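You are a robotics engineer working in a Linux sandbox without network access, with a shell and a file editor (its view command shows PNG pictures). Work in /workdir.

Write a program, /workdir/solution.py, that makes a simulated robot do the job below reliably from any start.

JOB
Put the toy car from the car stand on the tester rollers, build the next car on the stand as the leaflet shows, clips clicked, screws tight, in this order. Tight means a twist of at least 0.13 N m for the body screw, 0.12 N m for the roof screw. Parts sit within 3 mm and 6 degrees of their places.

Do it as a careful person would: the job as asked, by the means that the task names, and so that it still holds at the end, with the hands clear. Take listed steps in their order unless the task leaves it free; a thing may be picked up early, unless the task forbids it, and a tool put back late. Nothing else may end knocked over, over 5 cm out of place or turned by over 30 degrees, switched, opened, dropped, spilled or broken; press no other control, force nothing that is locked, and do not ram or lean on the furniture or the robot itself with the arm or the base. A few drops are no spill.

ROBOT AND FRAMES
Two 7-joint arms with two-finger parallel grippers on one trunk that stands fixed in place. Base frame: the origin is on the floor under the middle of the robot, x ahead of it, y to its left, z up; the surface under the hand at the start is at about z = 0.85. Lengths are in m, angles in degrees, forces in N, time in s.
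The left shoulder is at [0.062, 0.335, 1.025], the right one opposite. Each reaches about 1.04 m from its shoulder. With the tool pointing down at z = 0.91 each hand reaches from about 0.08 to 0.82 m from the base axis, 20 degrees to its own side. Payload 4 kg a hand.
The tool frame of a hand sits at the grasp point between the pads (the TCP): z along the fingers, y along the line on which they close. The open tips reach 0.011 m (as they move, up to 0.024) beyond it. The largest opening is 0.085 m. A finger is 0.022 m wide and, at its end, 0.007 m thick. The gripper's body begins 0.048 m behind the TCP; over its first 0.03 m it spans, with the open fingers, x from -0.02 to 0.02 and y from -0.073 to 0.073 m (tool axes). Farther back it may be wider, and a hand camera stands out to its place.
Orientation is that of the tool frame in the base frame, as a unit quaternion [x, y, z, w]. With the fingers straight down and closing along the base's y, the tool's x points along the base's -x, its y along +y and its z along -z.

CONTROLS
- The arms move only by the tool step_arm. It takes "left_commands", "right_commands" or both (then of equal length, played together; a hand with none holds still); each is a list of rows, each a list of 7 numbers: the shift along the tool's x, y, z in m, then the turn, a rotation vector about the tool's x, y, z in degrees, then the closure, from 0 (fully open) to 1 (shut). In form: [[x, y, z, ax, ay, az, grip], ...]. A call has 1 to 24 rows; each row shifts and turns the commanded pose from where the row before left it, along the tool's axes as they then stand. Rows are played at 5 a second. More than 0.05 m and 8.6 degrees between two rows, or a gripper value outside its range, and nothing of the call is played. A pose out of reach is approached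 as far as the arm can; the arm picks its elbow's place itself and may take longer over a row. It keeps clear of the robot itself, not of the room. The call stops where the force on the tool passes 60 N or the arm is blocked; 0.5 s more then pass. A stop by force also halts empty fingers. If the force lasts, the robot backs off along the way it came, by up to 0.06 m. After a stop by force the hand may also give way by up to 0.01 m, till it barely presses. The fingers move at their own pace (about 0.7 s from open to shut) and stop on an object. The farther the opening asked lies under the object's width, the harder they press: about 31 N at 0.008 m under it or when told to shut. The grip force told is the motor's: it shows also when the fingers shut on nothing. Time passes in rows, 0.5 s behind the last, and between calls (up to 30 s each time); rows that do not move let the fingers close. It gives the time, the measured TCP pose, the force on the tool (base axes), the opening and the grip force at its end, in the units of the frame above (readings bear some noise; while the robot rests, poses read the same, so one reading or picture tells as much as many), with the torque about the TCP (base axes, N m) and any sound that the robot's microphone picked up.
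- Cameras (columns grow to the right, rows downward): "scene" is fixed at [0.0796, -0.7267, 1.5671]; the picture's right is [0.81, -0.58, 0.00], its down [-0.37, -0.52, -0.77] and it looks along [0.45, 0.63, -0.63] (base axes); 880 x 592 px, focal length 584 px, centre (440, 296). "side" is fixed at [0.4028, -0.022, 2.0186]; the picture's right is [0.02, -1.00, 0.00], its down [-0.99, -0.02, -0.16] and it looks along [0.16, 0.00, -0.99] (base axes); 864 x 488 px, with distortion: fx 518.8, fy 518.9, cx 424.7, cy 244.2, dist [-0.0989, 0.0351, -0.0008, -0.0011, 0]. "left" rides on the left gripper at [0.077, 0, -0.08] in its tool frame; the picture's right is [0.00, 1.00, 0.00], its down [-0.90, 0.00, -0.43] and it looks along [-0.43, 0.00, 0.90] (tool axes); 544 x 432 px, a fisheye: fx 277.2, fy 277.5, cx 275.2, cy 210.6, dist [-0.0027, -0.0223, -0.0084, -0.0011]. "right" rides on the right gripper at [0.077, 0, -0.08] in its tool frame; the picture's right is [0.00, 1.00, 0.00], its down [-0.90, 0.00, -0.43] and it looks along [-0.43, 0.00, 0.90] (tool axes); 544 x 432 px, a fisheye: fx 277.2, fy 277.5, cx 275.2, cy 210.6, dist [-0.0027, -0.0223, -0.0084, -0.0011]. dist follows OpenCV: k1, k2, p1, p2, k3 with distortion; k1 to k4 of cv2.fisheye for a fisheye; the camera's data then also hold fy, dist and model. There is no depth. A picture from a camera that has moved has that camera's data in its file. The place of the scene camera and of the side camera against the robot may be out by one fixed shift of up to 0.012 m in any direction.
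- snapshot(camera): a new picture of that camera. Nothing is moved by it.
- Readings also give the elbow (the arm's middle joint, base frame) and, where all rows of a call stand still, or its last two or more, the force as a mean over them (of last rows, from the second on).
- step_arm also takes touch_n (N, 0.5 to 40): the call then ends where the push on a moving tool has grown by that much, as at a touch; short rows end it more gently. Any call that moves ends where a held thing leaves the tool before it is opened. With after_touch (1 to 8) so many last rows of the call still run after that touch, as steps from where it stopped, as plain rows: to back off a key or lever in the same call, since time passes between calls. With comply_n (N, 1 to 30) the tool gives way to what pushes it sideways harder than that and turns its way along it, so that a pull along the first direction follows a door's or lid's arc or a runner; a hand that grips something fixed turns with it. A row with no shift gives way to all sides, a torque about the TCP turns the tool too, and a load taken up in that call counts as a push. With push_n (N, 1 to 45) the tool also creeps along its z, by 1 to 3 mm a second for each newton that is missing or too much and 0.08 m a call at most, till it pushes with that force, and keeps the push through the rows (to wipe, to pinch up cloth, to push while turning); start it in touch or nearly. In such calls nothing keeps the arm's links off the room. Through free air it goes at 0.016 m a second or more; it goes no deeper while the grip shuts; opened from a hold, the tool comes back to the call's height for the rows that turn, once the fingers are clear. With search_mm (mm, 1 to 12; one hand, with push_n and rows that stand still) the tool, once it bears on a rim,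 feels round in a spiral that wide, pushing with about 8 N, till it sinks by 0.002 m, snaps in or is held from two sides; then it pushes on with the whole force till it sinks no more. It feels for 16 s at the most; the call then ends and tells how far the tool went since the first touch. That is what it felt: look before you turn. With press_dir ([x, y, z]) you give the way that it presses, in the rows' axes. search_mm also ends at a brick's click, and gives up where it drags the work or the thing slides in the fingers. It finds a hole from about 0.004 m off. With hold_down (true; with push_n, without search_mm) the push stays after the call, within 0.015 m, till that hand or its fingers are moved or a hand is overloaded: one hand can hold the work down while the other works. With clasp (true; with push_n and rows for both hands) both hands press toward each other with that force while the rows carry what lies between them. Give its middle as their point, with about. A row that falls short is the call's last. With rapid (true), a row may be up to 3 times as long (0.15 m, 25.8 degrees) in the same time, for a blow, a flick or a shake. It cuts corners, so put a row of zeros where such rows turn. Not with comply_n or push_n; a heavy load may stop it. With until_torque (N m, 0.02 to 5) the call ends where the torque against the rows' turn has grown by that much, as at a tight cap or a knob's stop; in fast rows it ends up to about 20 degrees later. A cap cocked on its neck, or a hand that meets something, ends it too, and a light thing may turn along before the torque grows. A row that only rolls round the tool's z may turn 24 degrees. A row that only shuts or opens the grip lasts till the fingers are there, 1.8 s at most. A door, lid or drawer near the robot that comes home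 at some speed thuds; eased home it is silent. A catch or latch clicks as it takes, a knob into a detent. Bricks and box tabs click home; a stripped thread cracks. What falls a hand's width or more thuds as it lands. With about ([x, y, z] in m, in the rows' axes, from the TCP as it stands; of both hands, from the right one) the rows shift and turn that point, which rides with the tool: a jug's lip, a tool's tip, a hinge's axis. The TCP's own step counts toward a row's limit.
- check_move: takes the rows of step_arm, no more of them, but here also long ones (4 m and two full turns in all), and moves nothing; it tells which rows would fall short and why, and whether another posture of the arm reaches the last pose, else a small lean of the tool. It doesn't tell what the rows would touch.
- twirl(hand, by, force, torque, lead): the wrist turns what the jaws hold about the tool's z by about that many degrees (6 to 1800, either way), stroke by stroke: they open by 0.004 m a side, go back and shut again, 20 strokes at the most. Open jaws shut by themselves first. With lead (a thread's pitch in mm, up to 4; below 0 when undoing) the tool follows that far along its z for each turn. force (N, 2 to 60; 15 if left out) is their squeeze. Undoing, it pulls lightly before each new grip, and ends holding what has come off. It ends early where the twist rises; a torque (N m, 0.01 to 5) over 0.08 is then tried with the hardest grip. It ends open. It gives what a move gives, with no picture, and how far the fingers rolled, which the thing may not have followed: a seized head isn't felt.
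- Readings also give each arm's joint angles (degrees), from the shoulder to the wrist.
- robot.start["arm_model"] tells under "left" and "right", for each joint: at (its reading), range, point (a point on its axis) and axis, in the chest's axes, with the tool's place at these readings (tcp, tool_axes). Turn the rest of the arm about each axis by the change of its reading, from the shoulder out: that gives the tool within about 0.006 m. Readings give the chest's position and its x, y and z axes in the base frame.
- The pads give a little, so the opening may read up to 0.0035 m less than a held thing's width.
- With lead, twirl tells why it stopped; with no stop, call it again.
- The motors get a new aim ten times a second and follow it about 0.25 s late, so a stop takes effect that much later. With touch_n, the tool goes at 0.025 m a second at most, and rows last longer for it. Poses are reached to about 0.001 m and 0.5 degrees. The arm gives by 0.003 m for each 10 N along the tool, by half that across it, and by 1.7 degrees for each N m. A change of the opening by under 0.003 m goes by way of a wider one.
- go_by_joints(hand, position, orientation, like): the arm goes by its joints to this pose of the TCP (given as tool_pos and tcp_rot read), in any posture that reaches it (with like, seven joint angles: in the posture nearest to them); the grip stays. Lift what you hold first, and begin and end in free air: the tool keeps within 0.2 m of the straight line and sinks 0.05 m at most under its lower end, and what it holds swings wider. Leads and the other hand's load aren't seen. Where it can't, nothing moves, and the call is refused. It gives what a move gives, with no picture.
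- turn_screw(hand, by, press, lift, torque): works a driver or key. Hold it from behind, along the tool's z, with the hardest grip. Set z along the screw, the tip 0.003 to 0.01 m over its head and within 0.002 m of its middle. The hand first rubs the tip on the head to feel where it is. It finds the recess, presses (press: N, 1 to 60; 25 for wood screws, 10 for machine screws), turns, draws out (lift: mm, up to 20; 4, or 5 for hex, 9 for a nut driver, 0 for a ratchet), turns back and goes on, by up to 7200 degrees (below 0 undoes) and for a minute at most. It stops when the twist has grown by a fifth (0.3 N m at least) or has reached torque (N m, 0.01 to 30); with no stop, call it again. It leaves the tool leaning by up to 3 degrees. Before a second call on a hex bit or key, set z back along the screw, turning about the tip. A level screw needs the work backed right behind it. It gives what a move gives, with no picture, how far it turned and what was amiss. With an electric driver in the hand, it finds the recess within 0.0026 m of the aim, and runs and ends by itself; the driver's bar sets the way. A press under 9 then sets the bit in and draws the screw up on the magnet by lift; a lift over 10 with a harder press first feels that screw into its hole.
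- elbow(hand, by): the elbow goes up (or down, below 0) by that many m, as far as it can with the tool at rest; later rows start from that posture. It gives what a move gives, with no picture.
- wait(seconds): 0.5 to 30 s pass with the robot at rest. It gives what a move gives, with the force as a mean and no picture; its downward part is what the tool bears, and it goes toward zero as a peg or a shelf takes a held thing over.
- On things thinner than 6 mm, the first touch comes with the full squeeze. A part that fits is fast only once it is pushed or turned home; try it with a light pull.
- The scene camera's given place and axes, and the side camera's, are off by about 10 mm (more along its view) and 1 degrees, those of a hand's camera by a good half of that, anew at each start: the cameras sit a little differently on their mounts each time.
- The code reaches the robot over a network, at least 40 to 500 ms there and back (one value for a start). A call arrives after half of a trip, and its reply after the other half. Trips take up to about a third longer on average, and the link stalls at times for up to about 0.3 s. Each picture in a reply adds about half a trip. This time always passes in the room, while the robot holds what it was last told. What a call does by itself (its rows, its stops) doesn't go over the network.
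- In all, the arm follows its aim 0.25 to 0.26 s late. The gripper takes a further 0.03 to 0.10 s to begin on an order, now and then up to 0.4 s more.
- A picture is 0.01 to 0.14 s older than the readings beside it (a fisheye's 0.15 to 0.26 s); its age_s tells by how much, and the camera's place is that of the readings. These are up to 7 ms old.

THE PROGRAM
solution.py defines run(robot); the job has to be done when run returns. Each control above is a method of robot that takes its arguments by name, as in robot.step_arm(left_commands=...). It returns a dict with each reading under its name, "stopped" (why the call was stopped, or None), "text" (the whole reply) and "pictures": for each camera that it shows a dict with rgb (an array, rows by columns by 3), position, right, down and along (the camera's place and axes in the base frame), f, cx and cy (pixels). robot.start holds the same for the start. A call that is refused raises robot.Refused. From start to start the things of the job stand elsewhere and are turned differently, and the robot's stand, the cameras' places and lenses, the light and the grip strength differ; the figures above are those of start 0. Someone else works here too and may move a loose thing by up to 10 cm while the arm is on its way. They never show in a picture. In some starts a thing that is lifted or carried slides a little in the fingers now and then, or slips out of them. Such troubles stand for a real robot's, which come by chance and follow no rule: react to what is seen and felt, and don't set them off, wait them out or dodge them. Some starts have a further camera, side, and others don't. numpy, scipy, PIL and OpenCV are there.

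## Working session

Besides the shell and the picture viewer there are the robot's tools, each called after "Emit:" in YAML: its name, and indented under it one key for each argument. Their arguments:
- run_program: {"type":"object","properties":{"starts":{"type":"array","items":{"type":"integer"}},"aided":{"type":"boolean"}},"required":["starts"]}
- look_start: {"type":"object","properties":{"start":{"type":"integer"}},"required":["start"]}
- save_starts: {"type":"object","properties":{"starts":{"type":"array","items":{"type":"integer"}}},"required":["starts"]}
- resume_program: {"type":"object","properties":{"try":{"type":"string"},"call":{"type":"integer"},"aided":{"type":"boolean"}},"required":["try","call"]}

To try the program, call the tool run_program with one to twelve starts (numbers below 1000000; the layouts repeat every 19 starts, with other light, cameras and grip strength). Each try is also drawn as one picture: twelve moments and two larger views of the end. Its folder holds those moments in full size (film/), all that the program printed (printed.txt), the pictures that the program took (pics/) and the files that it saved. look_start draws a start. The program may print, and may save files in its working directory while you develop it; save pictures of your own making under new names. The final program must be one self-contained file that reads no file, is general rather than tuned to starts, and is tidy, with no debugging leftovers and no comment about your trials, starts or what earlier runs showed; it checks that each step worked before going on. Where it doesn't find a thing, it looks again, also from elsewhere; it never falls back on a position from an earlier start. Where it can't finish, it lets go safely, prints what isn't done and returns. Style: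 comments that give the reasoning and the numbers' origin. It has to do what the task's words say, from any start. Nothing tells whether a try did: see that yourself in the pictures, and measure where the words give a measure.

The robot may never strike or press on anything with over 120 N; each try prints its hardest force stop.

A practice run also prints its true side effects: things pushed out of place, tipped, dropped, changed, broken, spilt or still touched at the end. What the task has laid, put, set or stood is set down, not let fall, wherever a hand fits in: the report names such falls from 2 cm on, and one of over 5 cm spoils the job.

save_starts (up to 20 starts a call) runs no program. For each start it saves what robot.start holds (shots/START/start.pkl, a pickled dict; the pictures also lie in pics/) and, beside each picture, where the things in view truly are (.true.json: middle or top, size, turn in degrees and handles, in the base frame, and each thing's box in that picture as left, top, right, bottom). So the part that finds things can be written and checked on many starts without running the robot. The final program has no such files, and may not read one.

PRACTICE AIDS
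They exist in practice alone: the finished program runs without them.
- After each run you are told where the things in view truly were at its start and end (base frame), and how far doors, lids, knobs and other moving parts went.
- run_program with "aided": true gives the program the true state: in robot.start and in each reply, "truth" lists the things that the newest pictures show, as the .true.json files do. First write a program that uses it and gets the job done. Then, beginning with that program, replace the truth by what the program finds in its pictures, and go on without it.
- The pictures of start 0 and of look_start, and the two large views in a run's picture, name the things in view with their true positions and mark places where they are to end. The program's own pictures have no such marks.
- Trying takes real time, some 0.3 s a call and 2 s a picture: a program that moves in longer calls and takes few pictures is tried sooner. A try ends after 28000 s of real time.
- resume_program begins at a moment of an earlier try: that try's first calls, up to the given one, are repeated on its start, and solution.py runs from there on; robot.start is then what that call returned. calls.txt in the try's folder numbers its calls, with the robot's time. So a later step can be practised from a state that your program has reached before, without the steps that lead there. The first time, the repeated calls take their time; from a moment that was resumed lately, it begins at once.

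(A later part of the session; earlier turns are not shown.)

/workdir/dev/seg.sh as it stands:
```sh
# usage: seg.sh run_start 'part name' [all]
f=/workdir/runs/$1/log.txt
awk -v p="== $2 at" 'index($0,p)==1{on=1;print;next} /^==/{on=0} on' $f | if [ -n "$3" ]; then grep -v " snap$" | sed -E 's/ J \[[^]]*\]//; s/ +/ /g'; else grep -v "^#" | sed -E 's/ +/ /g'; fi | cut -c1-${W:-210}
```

View /workdir/dev/a.png

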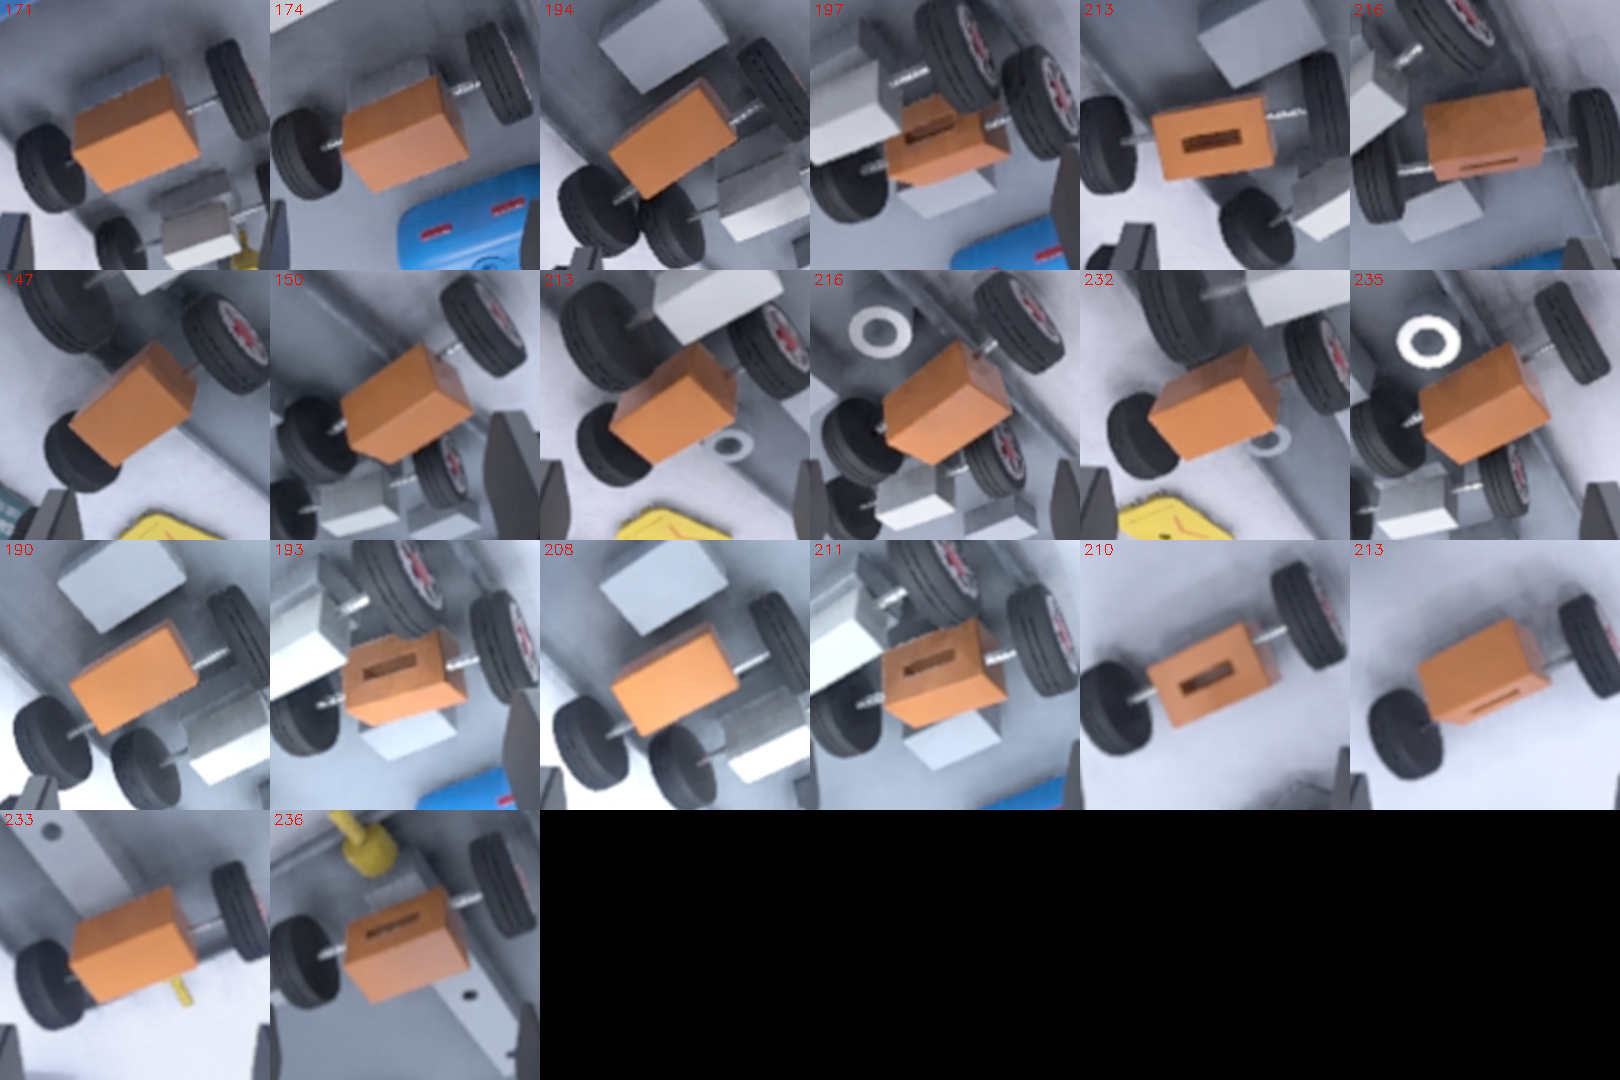

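```bash
cd /workdir; f(){ sh dev/seg.sh 021_start$1 "$2" | grep -v -E "COL|UNWIND|TRACK|PRESS.*False" | grep -v -E "FIND ($3)" | head -${4:-26}; }; f 62 horn zz 24; f 62 'ballast ring' zz 34;  f 63 'ballast ring' 'old|chas|motor|front|horn|left|right|dash|body|roof|rear' 40
```

```text
== horn at #271 644s real 927
 FIND horn (0, 5) 0.75 [425.6 275.9 849.5] y55.2
 STUDY horn 0.75 [425.6 275.9 849.5] y55.2 from [ 0.2 0.1 -0.1] y0.2 n2 <true-est [ 0.3 -0.2 0.5] y180 t0>
 PLAN left g0 c6.1 final
 FIT confirm horn q0.76 moved [-0.2 0.1 0.1] r[ 0. -0. 1.2] <true-est [ 0.5 -0.3 0.4] y179 t0>
 FIT confirm horn q0.79 moved [-0.1 -0. -0. ] r[-0. -0. -0.2] <true-est [ 0.4 -0.2 0.5] y180 t0>
 ROUTE horn lift 25 low [24, 24, 31, 51, 65, 65]
 DROP horn share 0.00 low 19 at [426. 275.7 869.1] y55.3 t0.3
 TROUBLE it slipped out of the fingers
 FIND horn (0, 5) 0.43 [416.2 284.8 856.1] y68.5 t89.1
 STUDY horn 0.43 [416.2 284.8 856.1] y68.5 t89.1 from [ 1.8 12.9 6.6] y12.9 t89.2 n2 <true-est [-4.3 -0.3 -0.2] y-179 t90>
 PLAN left g27 c8.8 RELAY [386.3 309.3 855.7] y0.0 t90.0
 FIT confirm horn q0.64 moved [ 1.2 -0. 0.1] r[-0.2 0. -1.6] <true-est [-5.5 -0.4 -0.2] y-178 t90>
 FIT confirm horn q0.52 moved [-0.1 0.1 0. ] r[-0.2 -0.1 0.1] <true-est [-4.2 -0.3 -0.2] y-180 t90>
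 ROUTE horn lift 24 low [24, 24, 24, 20]
 FIND horn (0, 5) 0.68 [382.2 309.4 856. ] y1.1 t90.1
 STUDY horn 0.68 [382.2 309.4 856. ] y1.1 t90.1 from [-3.8 -0.2 -0.1] y1.0 t0.3 n2 <true-est [-0.2 -0. 0.4] y179 t90>
 PLAN left g15 c11.8 RELAY [386.3 301.3 850. ] y180.0
 FIT confirm horn q0.95 moved [ 0. 0.1 -0.1] r[ 1. 0.8 -1.1] <true-est [ 0.2 -0.1 0.5] y1 t90>
 FIT confirm horn q0.83 moved [ 0. -0. 0.1] r[ 0.8 0.3 -0.9] <true-est [0.2 0.1 0.3] y0 t90>
 ROUTE horn lift 24 low [24, 24, 24, 24]
 FIND horn (0, 5) 0.45 [386.1 307.2 855.1] y0.3 t66.3
 STUDY horn 0.74 [385.8 299.5 849.6] y179.7 from [ 0.1 0.4 -0.8] y-0.3 n2 <true-est [-0.2 -0.5 0.4] y0 t180>
 PLAN left g0 c6.6 final
== ballast ring at #627 1408s real 2009
 FIND ballast ring (0, 4) 0.71 [479. 1.8 853.7] y0.9
 STUDY ballast ring 0.71 [479. 1.8 853.7] y1.3 from [ 0. 0.2 -0.4] y0.5 n2 <true-est [0. 0.2 0.3] y-175 t0>
 PLAN left g1 c19.1 final
 FIT confirm ballast ring q0.70 moved [-0.1 0.1 0.1] r[0. 0. 0.7] <true-est [ 0.2 -0. 0.2] y139 t0>
 FIT confirm ballast ring q0.73 moved [-0.1 0. 0.1] r[0. 0. 0.7] <true-est [0.2 0.1 0.2] y139 t0>
 ROUTE ballast ring lift 24 low [27, 27, 27, 33, 53, 70, 79, 80]
 DROP ballast ring share 0.13 low 28 at [490.4 26.3 877.7] y58.0
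 TROUBLE it slipped out of the fingers
 FIND ballast ring (0, 4) 0.37 [487. 32.2 853.9] y-0.2 | 0.27 [495.4 19.5 853.9] y0.4
 STUDY ballast ring 0.36 [487. 32.2 853.9] y-0.7 from [-13.9 5.4 3.9] y-66.3 n2 <true-est [ 4.1 -5.1 8.1] y-156 t0>
 PLAN left g0 c12.6 final
 FIT confirm ballast ring q0.22 moved [-0.4 0.5 -0. ] r[-0. 0. 0.5] <true-est [ 4.4 -5.7 8.1] y-157 t0>
 FIT confirm ballast ring q0.33 moved [-0.1 0.1 0.1] r[-0. -0. -0.1] <true-est [ 4.2 -5.3 8. ] y-156 t0>
 TROUBLE a finger came down on something
 FIND ballast ring (0, 4) 0.51 [470.9 27.2 862.7] y87.8 t89.9
 STUDY ballast ring 0.51 [470.9 27.2 862.7] y87.8 t89.9 from [-16.1 -5.2 8.8] y88.5 t89.9 n2 <true-est [-0. 0.3 0.1] y-178 t90>
 PLAN left g24 c18.8 RELAY [406.3 189.3 859.5] y0.0 t90.0
 FIT confirm ballast ring q0.95 moved [0.3 0. 0. ] r[-0.8 0. 0. ] <true-est [-0.4 0.2 0.1] y-179 t90>
 FIT confirm ballast ring q0.70 moved [ 0.1 -0.1 0. ] r[-0.6 -0.1 -0.1] <true-est [-0.2 0.3 0.1] y-179 t90>
 ROUTE ballast ring lift 24 low [26, 33, 35, 35, 36, 33]
 TROUBLE a pose is out of reach
 TROUBLE a pose is out of reach
 TROUBLE a pose is out of reach
 TROUBLE a pose is out of reach
 FIND ballast ring (0, 4) 0.62 [407.1 190.2 858.6] y0.9 t89.5
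 STUDY ballast ring 0.62 [407.1 190.2 858.6] y0.9 t89.5 from [-0.1 -0.5 0.5] y0.4 t1.0 n2 <true-est [-0.2 0.3 0.2] y179 t90>
 PLAN right g15 c16.3 RELAY [406.3 191.3 850. ] y45.0
 FIT confirm ballast ring q0.73 moved [ 0.5 -0. -0.3] r[ 1.4 -0.6 -0.2] <true-est [-0.7 0.3 0.4] y-180 t90>
 FIT confirm ballast ring q0.70 moved [ 0.1 0. -0.1] r[ 0.6 -0.1 -0.1] <true-est [-0.3 0.3 0.3] y180 t90>
 ROUTE ballast ring lift 36 low [36, 27, 27, 23, 24]
== ballast ring at #359 872s real 1258
 FIND ballast ring (0, 4) 0.71 [377.8 42.8 850. ] y3.3
 STUDY ballast ring 0.71 [377.8 42.8 850. ] y3.2 from [-0.3 -0.4 0.4] y3.2 n2 <true-est [ 0.2 0.2 -0. ] y152 t0>
 PLAN left g0 c11.2 final
 FIT confirm ballast ring q0.75 moved [-0. -0.3 -0. ] r[-0. -0. -0.3] <true-est [ 0.2 0.1 -0. ] y62 t0>
 FIT confirm ballast ring q0.76 moved [ 0. -0.1 -0.1] r[-0. 0. -0.2] <true-est [ 0.2 -0.1 0.1] y62 t0>
 ROUTE ballast ring lift 31 low [30, 30, 24, 28, 28, 34, 34, 43, 60, 75, 79]
 DROP ballast ring share 0.51 low 34 at [543.2 168.8 884.3] y21.3
 TROUBLE it slipped out of the fingers
 FIND ballast ring (0, 4) 0.35 [569.1 178.3 861.2] y-92.9 t96.0 | 0.27 [542.4 181.6 854.9] y1.6
 STUDY ballast ring 0.35 [569.1 178.3 861.2] y-92.9 t96.0 from [ 9. -5.2 11.2] y-106.3 t96.0 n2 <true-est [ 4.7 10.5 18. ] y178 t64>
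 PLAN left g16 c21.4 RELAY [566.3 239.3 859.5] y0.0 t90.0
 FIT confirm ballast ring q0.30 moved [ 0.8 -0.6 -1.1] r[ 0.3 0.7 -0.1] <true-est [ 8.3 7.5 19.1] y147 t64>
 FIT confirm ballast ring q0.37 moved [-0. -0.1 -0. ] r[ 0.1 -0.1 -0. ] <true-est [ 9.4 6.9 18. ] y148 t64>
 TROUBLE the fingers did not close on it
 FIND ballast ring (0, 4) 0.30 [540.5 177.1 848.2] y-0.7 | 0.20 [591.5 184.9 860. ] y-46.9 t90.8
 STUDY ballast ring 0.30 [540.6 176.9 847.9] y-1.5 from [ 2.9 -10.3 29.6] y91.4 t96.0 n2 <true-est [-1.5 -3. 13.1] y135 t63>
 FIND ballast ring (0, 4) 0.40 [715.2 66.5 846.3] y-0.7 t66.0 | 0.37 [542.7 153.6 860.2] y106.3 t88.3 | 0.37 [455.8 133.4 857.7] y91.4 t104.2
 FIND ballast ring (4, 28) 0.39 [405.2 40.9 881.5] y-10.5 t104.9 | 0.38 [696.4 61.5 871.6] y0.2 t5.3 | 0.37 [456. 133.5 857.9] y93.2 t102.6
 FIND ballast ring (28, 52) 0.52 [729.5 282.4 892.9] y-125.9 t89.7 | 0.38 [696.4 61.5 871.6] y0.2 t5.3 | 0.37 [406.8 151.7 915.5] y92.5 t120.7
 FIND ballast ring (52, 92) 0.42 [731.2 332.3 914. ] y-121.7 t85.0 | 0.40 [707.9 321.9 934.1] y-128.0 t74.0 | 0.33 [416. 119.6 924.4] y82.5 t98.6
 FIND ballast ring (np.float64(27.412206401253975), np.float64(39.412206401253975)) 0.23 [693.7 274.3 888.2] y-2.2 | 0.22 [729.7 286.7 893.4] y-133.1 t87.5 | 0.19 [728.2 259. 884.1] y-118.5 t82.2
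 STUDY ballast ring 0.00 [693.7 274.3 888.2] y-2.2 from [27.2 -4.4 24.7] y123.7 t89.7 n2 <true-est [-150.8 -106.1 -27.2] y135 t63>
 FIND ballast ring (0, 4) 0.27 [714.7 72.1 857.7] y0.0 t96.7
 STUDY ballast ring 0.31 [714.8 65.5 846.4] y0.6 t52.7 from [-0.5 -0.3 0.9] y0.7 t13.3 n2 <true-est [-174.7 85.2 -81.5] y132 t63>
 FIND ballast ring (0, 4) 0.37 [539.6 174.5 866.4] y-92.7 t104.0 | 0.25 [542. 157.1 864.7] y90.9 t103.7 | 0.23 [569.9 175.6 853.2] y-0.5
 STUDY ballast ring 0.37 [539.6 174.5 866.4] y-92.7 t104.0 from [20.9 6.3 3.1] y-69.4 t158.4 n2 <true-est [ 0.5 2.7 -8.1] y-134 t63>
 PLAN left g16 c22.3 RELAY [536.3 239.3 859.5] y-15.0 t90.0
 FIT confirm ballast ring q0.29 moved [ 0.9 -0.3 0.9] r[ 0.8 0.6 -0. ] <true-est [ 1. 2.2 -9. ] y-167 t63>
 FIT confirm ballast ring q0.38 moved [ 0. 0. -0.2] r[ 0.2 -0.3 0. ] <true-est [ 1.7 2. -7.9] y-165 t63>
 TROUBLE the move was stopped: stopped in row 1 (left hand): the held thing left the tool; the commanded pose is now the measured one
 FIND ballast ring (0, 4) 0.29 [547. 169.8 861.1] y159.7 t110.3 | 0.24 [548.8 154.8 855.4] y3.2 t87.6 | 0.18 [561.2 173. 849.5] y0.1
 STUDY ballast ring 0.29 [547. 169.8 861.1] y159.7 t110.3 from [ 4.7 -6.9 -6. ] y44.0 t101.1 n2 <true-est [ 5.9 8.3 -8.5] y-21 t67>
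 FIND ballast ring (0, 4) 0.36 [536.1 47.5 862.1] y89.7 t83.2 | 0.35 [456.8 132.9 856.9] y92.0 t96.8 | 0.35 [390.5 14.2 872.2] y114.0 t99.4
 FIND ballast ring (4, 28) 0.38 [388.8 246. 875.6] y-88.2 t66.6 | 0.37 [694.4 69.8 878.9] y-1.0 t87.4 | 0.37 [388.2 279.8 898.3] y-169.8 t106.6
 FIND ballast ring (28, 52) 0.42 [666.5 318. 887.6] y143.0 t77.0 | 0.40 [389.8 301.2 901.5] y-177.9 t95.8 | 0.38 [371.9 85.3 880. ] y94.2 t74.8
 FIND ballast ring (52, 92) 0.42 [702. 320.1 935.5] y-128.6 t77.6 | 0.35 [397.3 289.7 917.1] y-175.0 t106.4 | 0.33 [522.2 114.1 956.2] y99.4 t84.6
 FIND ballast ring (0, 4) 0.25 [535.9 49.3 863.1] y55.6 t91.8 | 0.21 [529.8 58.3 856.7] y-179.3 t90.7
 STUDY ballast ring 0.25 [535.9 49.3 863.1] y55.6 t91.8 from [ 1.8 1. -0.1] y-2.2 t34.5 n2 <true-est [106.6 4.3 -73.1] y83 t67>
 FIND ballast ring (np.float64(22.298764106767347), np.float64(34.29876410676735)) 0.38 [666. 332.7 891.7] y57.1 t85.3 | 0.30 [641.3 302.4 887.7] y56.3 t87.0
```

```bash
cd /workdir; wc dev/src/*.py; ls dev runs | head -150; nproc; free -m
```

```text
   244   1203   9467 dev/src/10_geometry.py
    92    817   5452 dev/src/20_shapes.py
   269   1781  14141 dev/src/30_vision.py
    69    390   3326 dev/src/35_calibration.py
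   272   1941  14668 dev/src/37_finding.py
   246   1557  12214 dev/src/40_arm.py
   198   1622  12002 dev/src/50_parts.py
   250   1772  14425 dev/src/60_bench.py
   373   2129  18055 dev/src/70_job.py
  2013  13212 103750 total
dev:
a.png
b.png
ba.py
c.png
camlib.py
cover.py
e1.py
e1_old012.py
e1_old016.py
e2.py
ed.py
hook.py
hook2.py
lg.sh
lib0.py
lib1.py
mk.sh
mock.py
mosaic.py
mounts.pkl
seg.sh
sheet.py
show.py
src
src_019
src_020
src_021
src_old0
src_pre21
st.py
stress.py
sum2.py
t1.py
t10.py
t11.py
t12.py
t13.py
t14.py
t15.py
t16.py
t17.py
t18.py
t19.py
t2.py
t20.py
t21.py
t3.py
t4.py
t5.py
t6.py
t7.py
t8.py
t9.py
truth.py
vdev.py
x0.py
x1.py

runs:
002_start0
003_start0
004_start0
005_start0
005_start4
006_start10
007_start10
008_start10
009_start10
010_start10
011_start10
012_start10
013_start19
013_start20
013_start21
013_start22
013_start23
013_start24
013_start25
013_start26
014_start10
015_start10
016_start10
017_start27
017_start28
017_start29
017_start30
017_start31
017_start32
017_start33
017_start34
017_start35
017_start36
017_start37
018_start0
019_start38
019_start39
019_start40
019_start41
019_start42
019_start43
019_start44
019_start45
019_start46
019_start47
019_start48
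019_start49
020_start50
020_start51
020_start52
020_start53
020_start54
020_start55
020_start56
020_start57
021_start58
021_start59
021_start60
021_start61
021_start62
021_start63
021_start64
021_start65
2
               total        used        free      shared  buff/cache   available
Mem:            3984         368        3451          13         404        3616
Swap:              0           0           0
```

```bash
cd /workdir; cat dev/src/10_geometry.py dev/src/20_shapes.py
```

```text
import contextlib
import copy
import functools
import itertools

import cv2
import numpy as np
from scipy.optimize import least_squares
from scipy.spatial.transform import Rotation

MM = 0.001
UP = np.array([0.0, 0.0, 1.0])


# ----------------------------------------------------------------------------
# Poses are 4 x 4 matrices, in metres.
# ----------------------------------------------------------------------------

def turn(vector):
    """The rotation matrix of a rotation vector given in degrees."""
    return Rotation.from_rotvec(np.radians(vector)).as_matrix()


def turn_vector(rot):
    return np.degrees(Rotation.from_matrix(rot).as_rotvec())


def frame(point=(0, 0, 0), rot=None, yaw=0.0):
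    pose = np.eye(4)
    pose[:3, :3] = turn([0, 0, yaw]) if rot is None else rot
    pose[:3, 3] = point
    return pose


def offset(x=0.0, y=0.0, z=0.0, yaw=0.0):
    """A pose given in millimetres and degrees."""
    return frame(np.array([x, y, z]) * MM, yaw=yaw)


def inverse(pose):
    return frame(-pose[:3, :3].T @ pose[:3, 3], pose[:3, :3].T)


def apply(pose, points):
    return np.asarray(points, float) @ pose[:3, :3].T + pose[:3, 3]


def shifted(pose, shift):
    return frame(pose[:3, 3] + shift, pose[:3, :3])


def raised(pose, height):
    return shifted(pose, UP * height)


def yaw_of(pose):
    return np.degrees(np.arctan2(pose[1, 0] - pose[0, 1], pose[0, 0] + pose[1, 1]))


def tilt_of(pose):
    return np.degrees(np.arccos(np.clip(pose[2, 2], -1, 1)))


def levelled(pose, z):
    return frame([*pose[:2, 3], z], yaw=yaw_of(pose))


def upright(pose):
    return tilt_of(pose) < 25


def wrap(angle, period=360.0):
    return (angle + period / 2) % period - period / 2


def unit(vectors):
    return vectors / (np.linalg.norm(vectors, axis=-1, keepdims=True) + 1e-12)


def first(pair):
    return pair[0]


def second(pair):
    return pair[1]


def flat_distance(a, b):
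    return np.hypot(a[0] - b[0], a[1] - b[1])


class Shape:
    """A thing's outline, in millimetres in its own frame.

    boxes: (x0, x1, y0, y1, z0, z1). rods: (axis, centre, radius, from, to),
    the centre given in the two other coordinates. marks: lines of points that
    show on the surface. cores: boxes that only hide what lies behind them.
    """

    STEP = 2 * MM  # between edge samples: some 4 pixels in a close view

    def __init__(self, boxes=(), rods=(), marks=(), cores=()):
        self.boxes = np.array([*boxes, *cores], float).reshape(-1, 3, 2) * MM
        self.rods = [(axis, np.array(centre) * MM, radius * MM, low * MM, high * MM)
                     for axis, centre, radius, low, high in rods]
        lines = [np.array(mark, float) * MM for mark in marks]
        self.hulls = [np.array(list(itertools.product(*box))) for box in self.boxes]
        for corners in self.hulls[:len(boxes)]:
            lines += [corners[[i, i | bit]] for i in range(8) for bit in (1, 2, 4) if not i & bit]
        for axis, centre, radius, low, high in rods:
            rims = [np.array(circle(axis, centre, radius, end)) * MM for end in (low, high)]
            lines += rims
            self.hulls.append(np.vstack(rims))
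        samples = [self._sample(line) for line in lines] or [(np.zeros((0, 3)),) * 2]
        self.points, self.tangents = (np.vstack(part) for part in zip(*samples))
        self.corners = np.vstack(self.hulls or lines)
        self.low, self.high = self.corners.min(0), self.corners.max(0)
        self.middle = (self.low + self.high) / 2
        self.radius = np.linalg.norm(self.high - self.low) / 2

    def _sample(self, line):
        legs = np.diff(line, axis=0)
        ends = np.cumsum(np.linalg.norm(legs, axis=1))
        count = max(1, int(round(ends[-1] / self.STEP)))
        at = (np.arange(count) + 0.5) * ends[-1] / count
        leg = np.searchsorted(ends, at)
        return line[leg + 1] - unit(legs[leg]) * (ends[leg] - at)[:, None], unit(legs[leg])

    def edges(self, eye):
        """Edge samples and their tangents, with the rods' flanks as seen from eye."""
        points, tangents = [self.points], [self.tangents]
        for axis, centre, radius, low, high in self.rods:
            away = np.delete(eye, axis) - centre
            share = radius / max(np.linalg.norm(away), radius)
            along, across = unit(away), unit(np.array([-away[1], away[0]]))
            for side in (-1, 1):
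                foot = centre + radius * (share * along + side * np.sqrt(1 - share ** 2) * across)
                flank = self._sample(np.array([np.insert(foot, axis, end) for end in (low, high)]))
                points.append(flank[0])
                tangents.append(flank[1])
        return np.vstack(points), np.vstack(tangents)

    def distance(self, points):
        """From each point to the solid; below 0 inside it."""
        gaps = [np.maximum(box[:, 0] - points, points - box[:, 1]) for box in self.boxes]
        for axis, centre, radius, low, high in self.rods:
            across = np.linalg.norm(np.delete(points, axis, axis=1) - centre, axis=1) - radius
            gaps.append(np.stack([across, np.maximum(low - points[:, axis], points[:, axis] - high)], 1))
        return np.min([np.linalg.norm(np.maximum(gap, 0), axis=1) + np.minimum(gap.max(1), 0) for gap in gaps], 0)

    def filling(self, step, inset=0.0):
        """Points that fill the solid, at most step apart, out to inset under its surface."""
        def stops(low, high):
            margin = min(inset, (high - low) / 3)
            return np.linspace(low + margin, high - margin, int(np.ceil((high - low) / step)) + 1)

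        points = [point for box in self.boxes for point in itertools.product(*(stops(*side) for side in box))]
        for axis, centre, radius, low, high in self.rods:
            angles = np.linspace(0, 2 * np.pi, max(4, int(2 * np.pi * radius / step)), endpoint=False)
            ring = centre + max(radius - inset, 0) * np.stack([np.cos(angles), np.sin(angles)], 1)
            points += [np.insert(spot, axis, level) for spot in ring for level in stops(low, high)]
        return np.array(points)

    def crust(self):
        """Points all over the solid's surface."""
        points = self.filling(4 * MM)
        return points[self.distance(points) > -MM]

    def cloud(self):
        """Fewer points, for checking a whole way."""
        return self.filling(12 * MM)

    def gap(self, pose, points, far=0.03):
        """How near the points come to the solid at pose; far at the most."""
        local = apply(inverse(pose), points)
        near = local[((local > self.low - far) & (local < self.high + far)).all(1)]
        return self.distance(near).min(initial=far)

    def lowest(self, pose):
        return apply(pose, self.corners)[:, 2].min()

    def hides(self, eye, points, skin=0.15 * MM):
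        """Which of the points the solid, shrunk by skin, hides from eye."""
        ray = points - eye
        ray[np.abs(ray) < 1e-9] = 1e-9
        near = (self.boxes[:, :, 0] + skin - eye) / ray[:, None]
        far = (self.boxes[:, :, 1] - skin - eye) / ray[:, None]
        enter, leave = np.minimum(near, far).max(2), np.maximum(near, far).min(2)
        hidden = ((enter < leave) & (enter < 1) & (leave > 0)).any(1)
        for axis, centre, radius, low, high in self.rods:
            start, way = np.delete(eye, axis) - centre, np.delete(ray, axis, axis=1)
            a, b = (way * way).sum(1), way @ start
            root = np.sqrt(np.maximum(b * b - a * (start @ start - (radius - skin) ** 2), 0))
            near = (low + skin - eye[axis]) / ray[:, axis]
            far = (high - skin - eye[axis]) / ray[:, axis]
            enter = np.maximum((-b - root) / a, np.minimum(near, far))
            leave = np.minimum((-b + root) / a, np.maximum(near, far))
            hidden |= (enter < leave) & (enter < 1) & (leave > 0)
        return hidden


class Group:
    """Shapes that move as one, for fitting. members: (shape, its pose in the group's frame)."""

    def __init__(self, members):
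        self.members = members
        self.middle = apply(members[0][1], members[0][0].middle)

    def edges(self, eye):
        points, tangents = [], []
        for shape, pose in self.members:
            own = shape.edges(apply(inverse(pose), eye))
            points.append(apply(pose, own[0]))
            tangents.append(own[1] @ pose[:3, :3].T)
        return np.vstack(points), np.vstack(tangents)

    def hides(self, eye, points):
        return np.any([shape.hides(apply(inverse(pose), eye), apply(inverse(pose), points))
                       for shape, pose in self.members], 0)


def circle(axis, centre, radius, level):
    angles = np.linspace(0, 2 * np.pi, 25)
    return [np.insert(np.array(centre) + radius * np.array([np.cos(a), np.sin(a)]), axis, level)
            for a in angles]


def block(width, length, low, high, x=0.0, y=0.0):
    return (x - width / 2, x + width / 2, y - length / 2, y + length / 2, low, high)


def prism(width, profile):
    """The edges of a solid whose side view has these corners (y, z)."""
    sides = (-width / 2, width / 2)
    return [*([(x, y, z) for y, z in profile + profile[:1]] for x in sides),
            *([(x, y, z) for x in sides] for y, z in profile)]


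def outline(width, length, z, x=0.0, y=0.0):
    return [(x + i * width / 2, y + j * length / 2, z)
            for i, j in ((-1, -1), (1, -1), (1, 1), (-1, 1), (-1, -1))]


# ----------------------------------------------------------------------------
# The things of the job, measured in calibrated close-up pictures. Each frame
# has its origin under the middle of the thing, y to the car's rear, z up.
# ----------------------------------------------------------------------------

DECK = 5.3  # the chassis's top face, on which the parts sit
PEG_TOP = 14.0
FRONT_POST, REAR_POST = -28.9, 65.9
PEGS = {"front axle": (0, -48.3), "dashboard": (0, -11.8), "horn": (0, 1.0),
        "left seat": (13.2, 19.5), "right seat": (-13.2, 19.5), "motor axle": (0, 47.3)}
PEG_SIZES = {"front axle": (10, 5), "dashboard": (21.5, 4), "horn": (14, 5),
             "left seat": (6.5, 6.5), "right seat": (6.5, 6.5), "motor axle": (18, 3.5)}

CHASSIS = Shape(
    boxes=[*(block(*PEG_SIZES[name], DECK, PEG_TOP, *PEGS[name]) for name in PEGS),
           block(3, 39.3, 2, 13.5, 27.5, 1.5), block(3, 39.3, 2, 13.5, -27.5, 1.5),
           block(15, 55.3, 0, 2, 33, 1.6), block(15, 55.3, 0, 2, -33, 1.6)],
    rods=[(2, (0, FRONT_POST), 4.2, DECK, 28), (2, (0, REAR_POST), 4.2, DECK, 28)],
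    marks=[*([(x, -62, DECK), (x, 71, DECK)] for x in (-25.3, 25.3)),
           *([(-18, y, 2), (18, y, 2)] for y in (-82.4, 82.4))],
    cores=[block(50, 133, 0, DECK, 0, 4.5), block(50, 164, 0, 2)])

STAND = Shape(
    boxes=[block(50, 4, -4, 7, 0, 88.3), block(50, 4, -4, 7, 0, -88.3),
           block(2, 28, -4, 4, 43.3), block(2, 28, -4, 4, -43.3)],
    marks=[*([(x, -86, 0), (x, 86, 0)] for x in (-25, 25)),
           *([(25 * i, 14 * j, 0), (42 * i, 14 * j, 0)] for i in (-1, 1) for j in (-1, 1))],
    cores=[block(50, 172, -4, 0), block(84, 28, -4, 0)])


def axle_shape(width, length, height, y):
    return Shape(boxes=[block(width, length, 0, height)],
                 rods=[(0, (y, 4), 17, 31, 41), (0, (y, 4), 17, -41, -31)])


MOTOR_AXLE = axle_shape(36, 22, 20, 4)
FRONT_AXLE = axle_shape(30, 14, 18, 0)
HORN = Shape(boxes=[block(29.4, 11.4, 0, 16)])
BALLAST = Shape(rods=[(2, (0, 0), 9.5, 0, 16)], marks=[circle(2, (0, 0), 5.5, 16)])
SEAT = Shape(marks=prism(18.2, [(-9.7, 1), (9.7, 1), (9.7, 34.4), (5.5, 34.4), (5.5, 17.4), (-9.7, 17.4)]),
             cores=[block(18.2, 19.4, 0, 17.4), block(18.2, 4.2, 17.4, 34.4, 0, 7.6)])
DASHBOARD = Shape(boxes=[block(43.6, 8.4, 0, 34.4)], rods=[(1, (12.6, 27.5), 7, 6.2, 8.5)])
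SHANK = 17.0
THREAD, PITCH = 4.0, 0.7  # an M4 screw; its head stands THREAD high when the thread first touches
SCREW_HEAD = (2, (0, 0), 7.5, SHANK, 28)
SCREW = Shape(rods=[SCREW_HEAD, (2, (0, 0), 2.4, 0.2, SHANK)])

ROOF_HOLE = 6.4
ROOF = Shape(marks=[*([(x, -15, 7), (x, 15, 7)] for x in (-28.3, 28.3)),
                    *([(-21, y, 7), (21, y, 7)] for y in (-22.6, 22.6)),
                    *([(-14, y - 6.5, 7), (0, y, 7), (14, y - 6.5, 7)] for y in (-7.7, -4.9)),
                    circle(2, (0, ROOF_HOLE), 3.3, 7)],
             cores=[block(56.6, 45, 4.5, 7), block(56.6, 30, 0, 7)])

# The body is rounded, so only its windows, cabin roof and screw holes give true edges.
BODY_FOOT, BOSS_TOP, CABIN_TOP = 3.0, 37.5, 51.0  # the foot's height is over the chassis's
ROOF_PLACE = (0, 18.2, 47.0)
BODY_CORES = [block(80, 130, 0, 24), block(56, 162, 0, 20), block(58, 130, 24, 35.5, 0, 6),
              block(51, 45.5, 36, CABIN_TOP, 0, 15.9)]
BODY = Shape(marks=[[(-24, -18, 36.6), (24, -18, 36.6)], [(-24, 50.6, 37), (24, 50.6, 37)],
                    *(circle(2, (0, y), 3.3, BOSS_TOP) for y in (FRONT_POST, REAR_POST)),
                    outline(51, 45.5, CABIN_TOP, 0, 15.9), circle(2, (0, 24.6), 3.3, CABIN_TOP)],
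             cores=BODY_CORES)
CAR = Shape(marks=[[(-24, -17.7, 36.5), (24, -17.7, 36.5)], [(-24, 51.2, 35.6), (24, 51.2, 35.6)],
                   *([(x, 2.6, 54), (x, 32.6, 54)] for x in (-28.3, 28.3)),
                   *([(-21, y, 54), (21, y, 54)] for y in (-5.8, 41)),
                   circle(2, (0, 24.6), 3, 54), circle(2, (0, FRONT_POST), 3, 38)],
            cores=[*BODY_CORES, block(55, 44, 48, 54, 0, ROOF_PLACE[1])])

# The tester's frame lies on the bench, with its control box toward -y.
ROLLER_TOP = 49.0
TESTER_CORES = [block(14, 194, 0, 61, -57.5), block(14, 194, 0, 61, 57.5), block(126, 80, 0, 35, 0, -140)]
TESTER = Shape(marks=[*(outline(14, 194, 61, x) for x in (-57.5, 57.5)),
                      *([(-48, y, 46.5), (48, y, 46.5)] for y in (-73, -25.5, 25.5, 73))],
               cores=TESTER_CORES)

# The parts' tray: a rim, a bar for screws, and rests for axles, chassis and roof.
TRAY_RIM = 12.0
TRAY_OUTLINE = outline(191, 495, TRAY_RIM)
TRAY = Shape(boxes=[block(20, 122, 4, 20, 44, 169), *(block(32, 22, 4, 19, 43.5, y) for y in (55, -10)),
                    *(block(50, 8, 4, 14, -46.5, y) for y in (200, 100))],
             marks=[TRAY_OUTLINE],
             cores=[*(block(5.2, 497, 0, TRAY_RIM, x) for x in (-94, 94)),
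                    *(block(193, 5.2, 0, TRAY_RIM, 0, y) for y in (-246, 246)), block(40, 36, 4, 20, -46.5, -208)])
AXLE_RESTS = [offset(44, y, z, yaw) for y, z in ((215, 20), (170, 20), (125, 20), (55, 19), (-10, 19)) for yaw in (0, 180)]
# Behind it stand bins and instruments, up to 55 mm high; the lane to the car stand is clear.
BACK_ROW = Shape(cores=[(104, 300, -450, -35, 52, 55), (190, 300, -35, 125, 52, 55)])

# The electric driver is not used, but it stands 0.21 m tall among the things.
DRIVER_CAP = (2, (0, 0), 18, 180, 208)
DRIVER = Shape(rods=[DRIVER_CAP], cores=[block(32, 32, 0, 180)])
```

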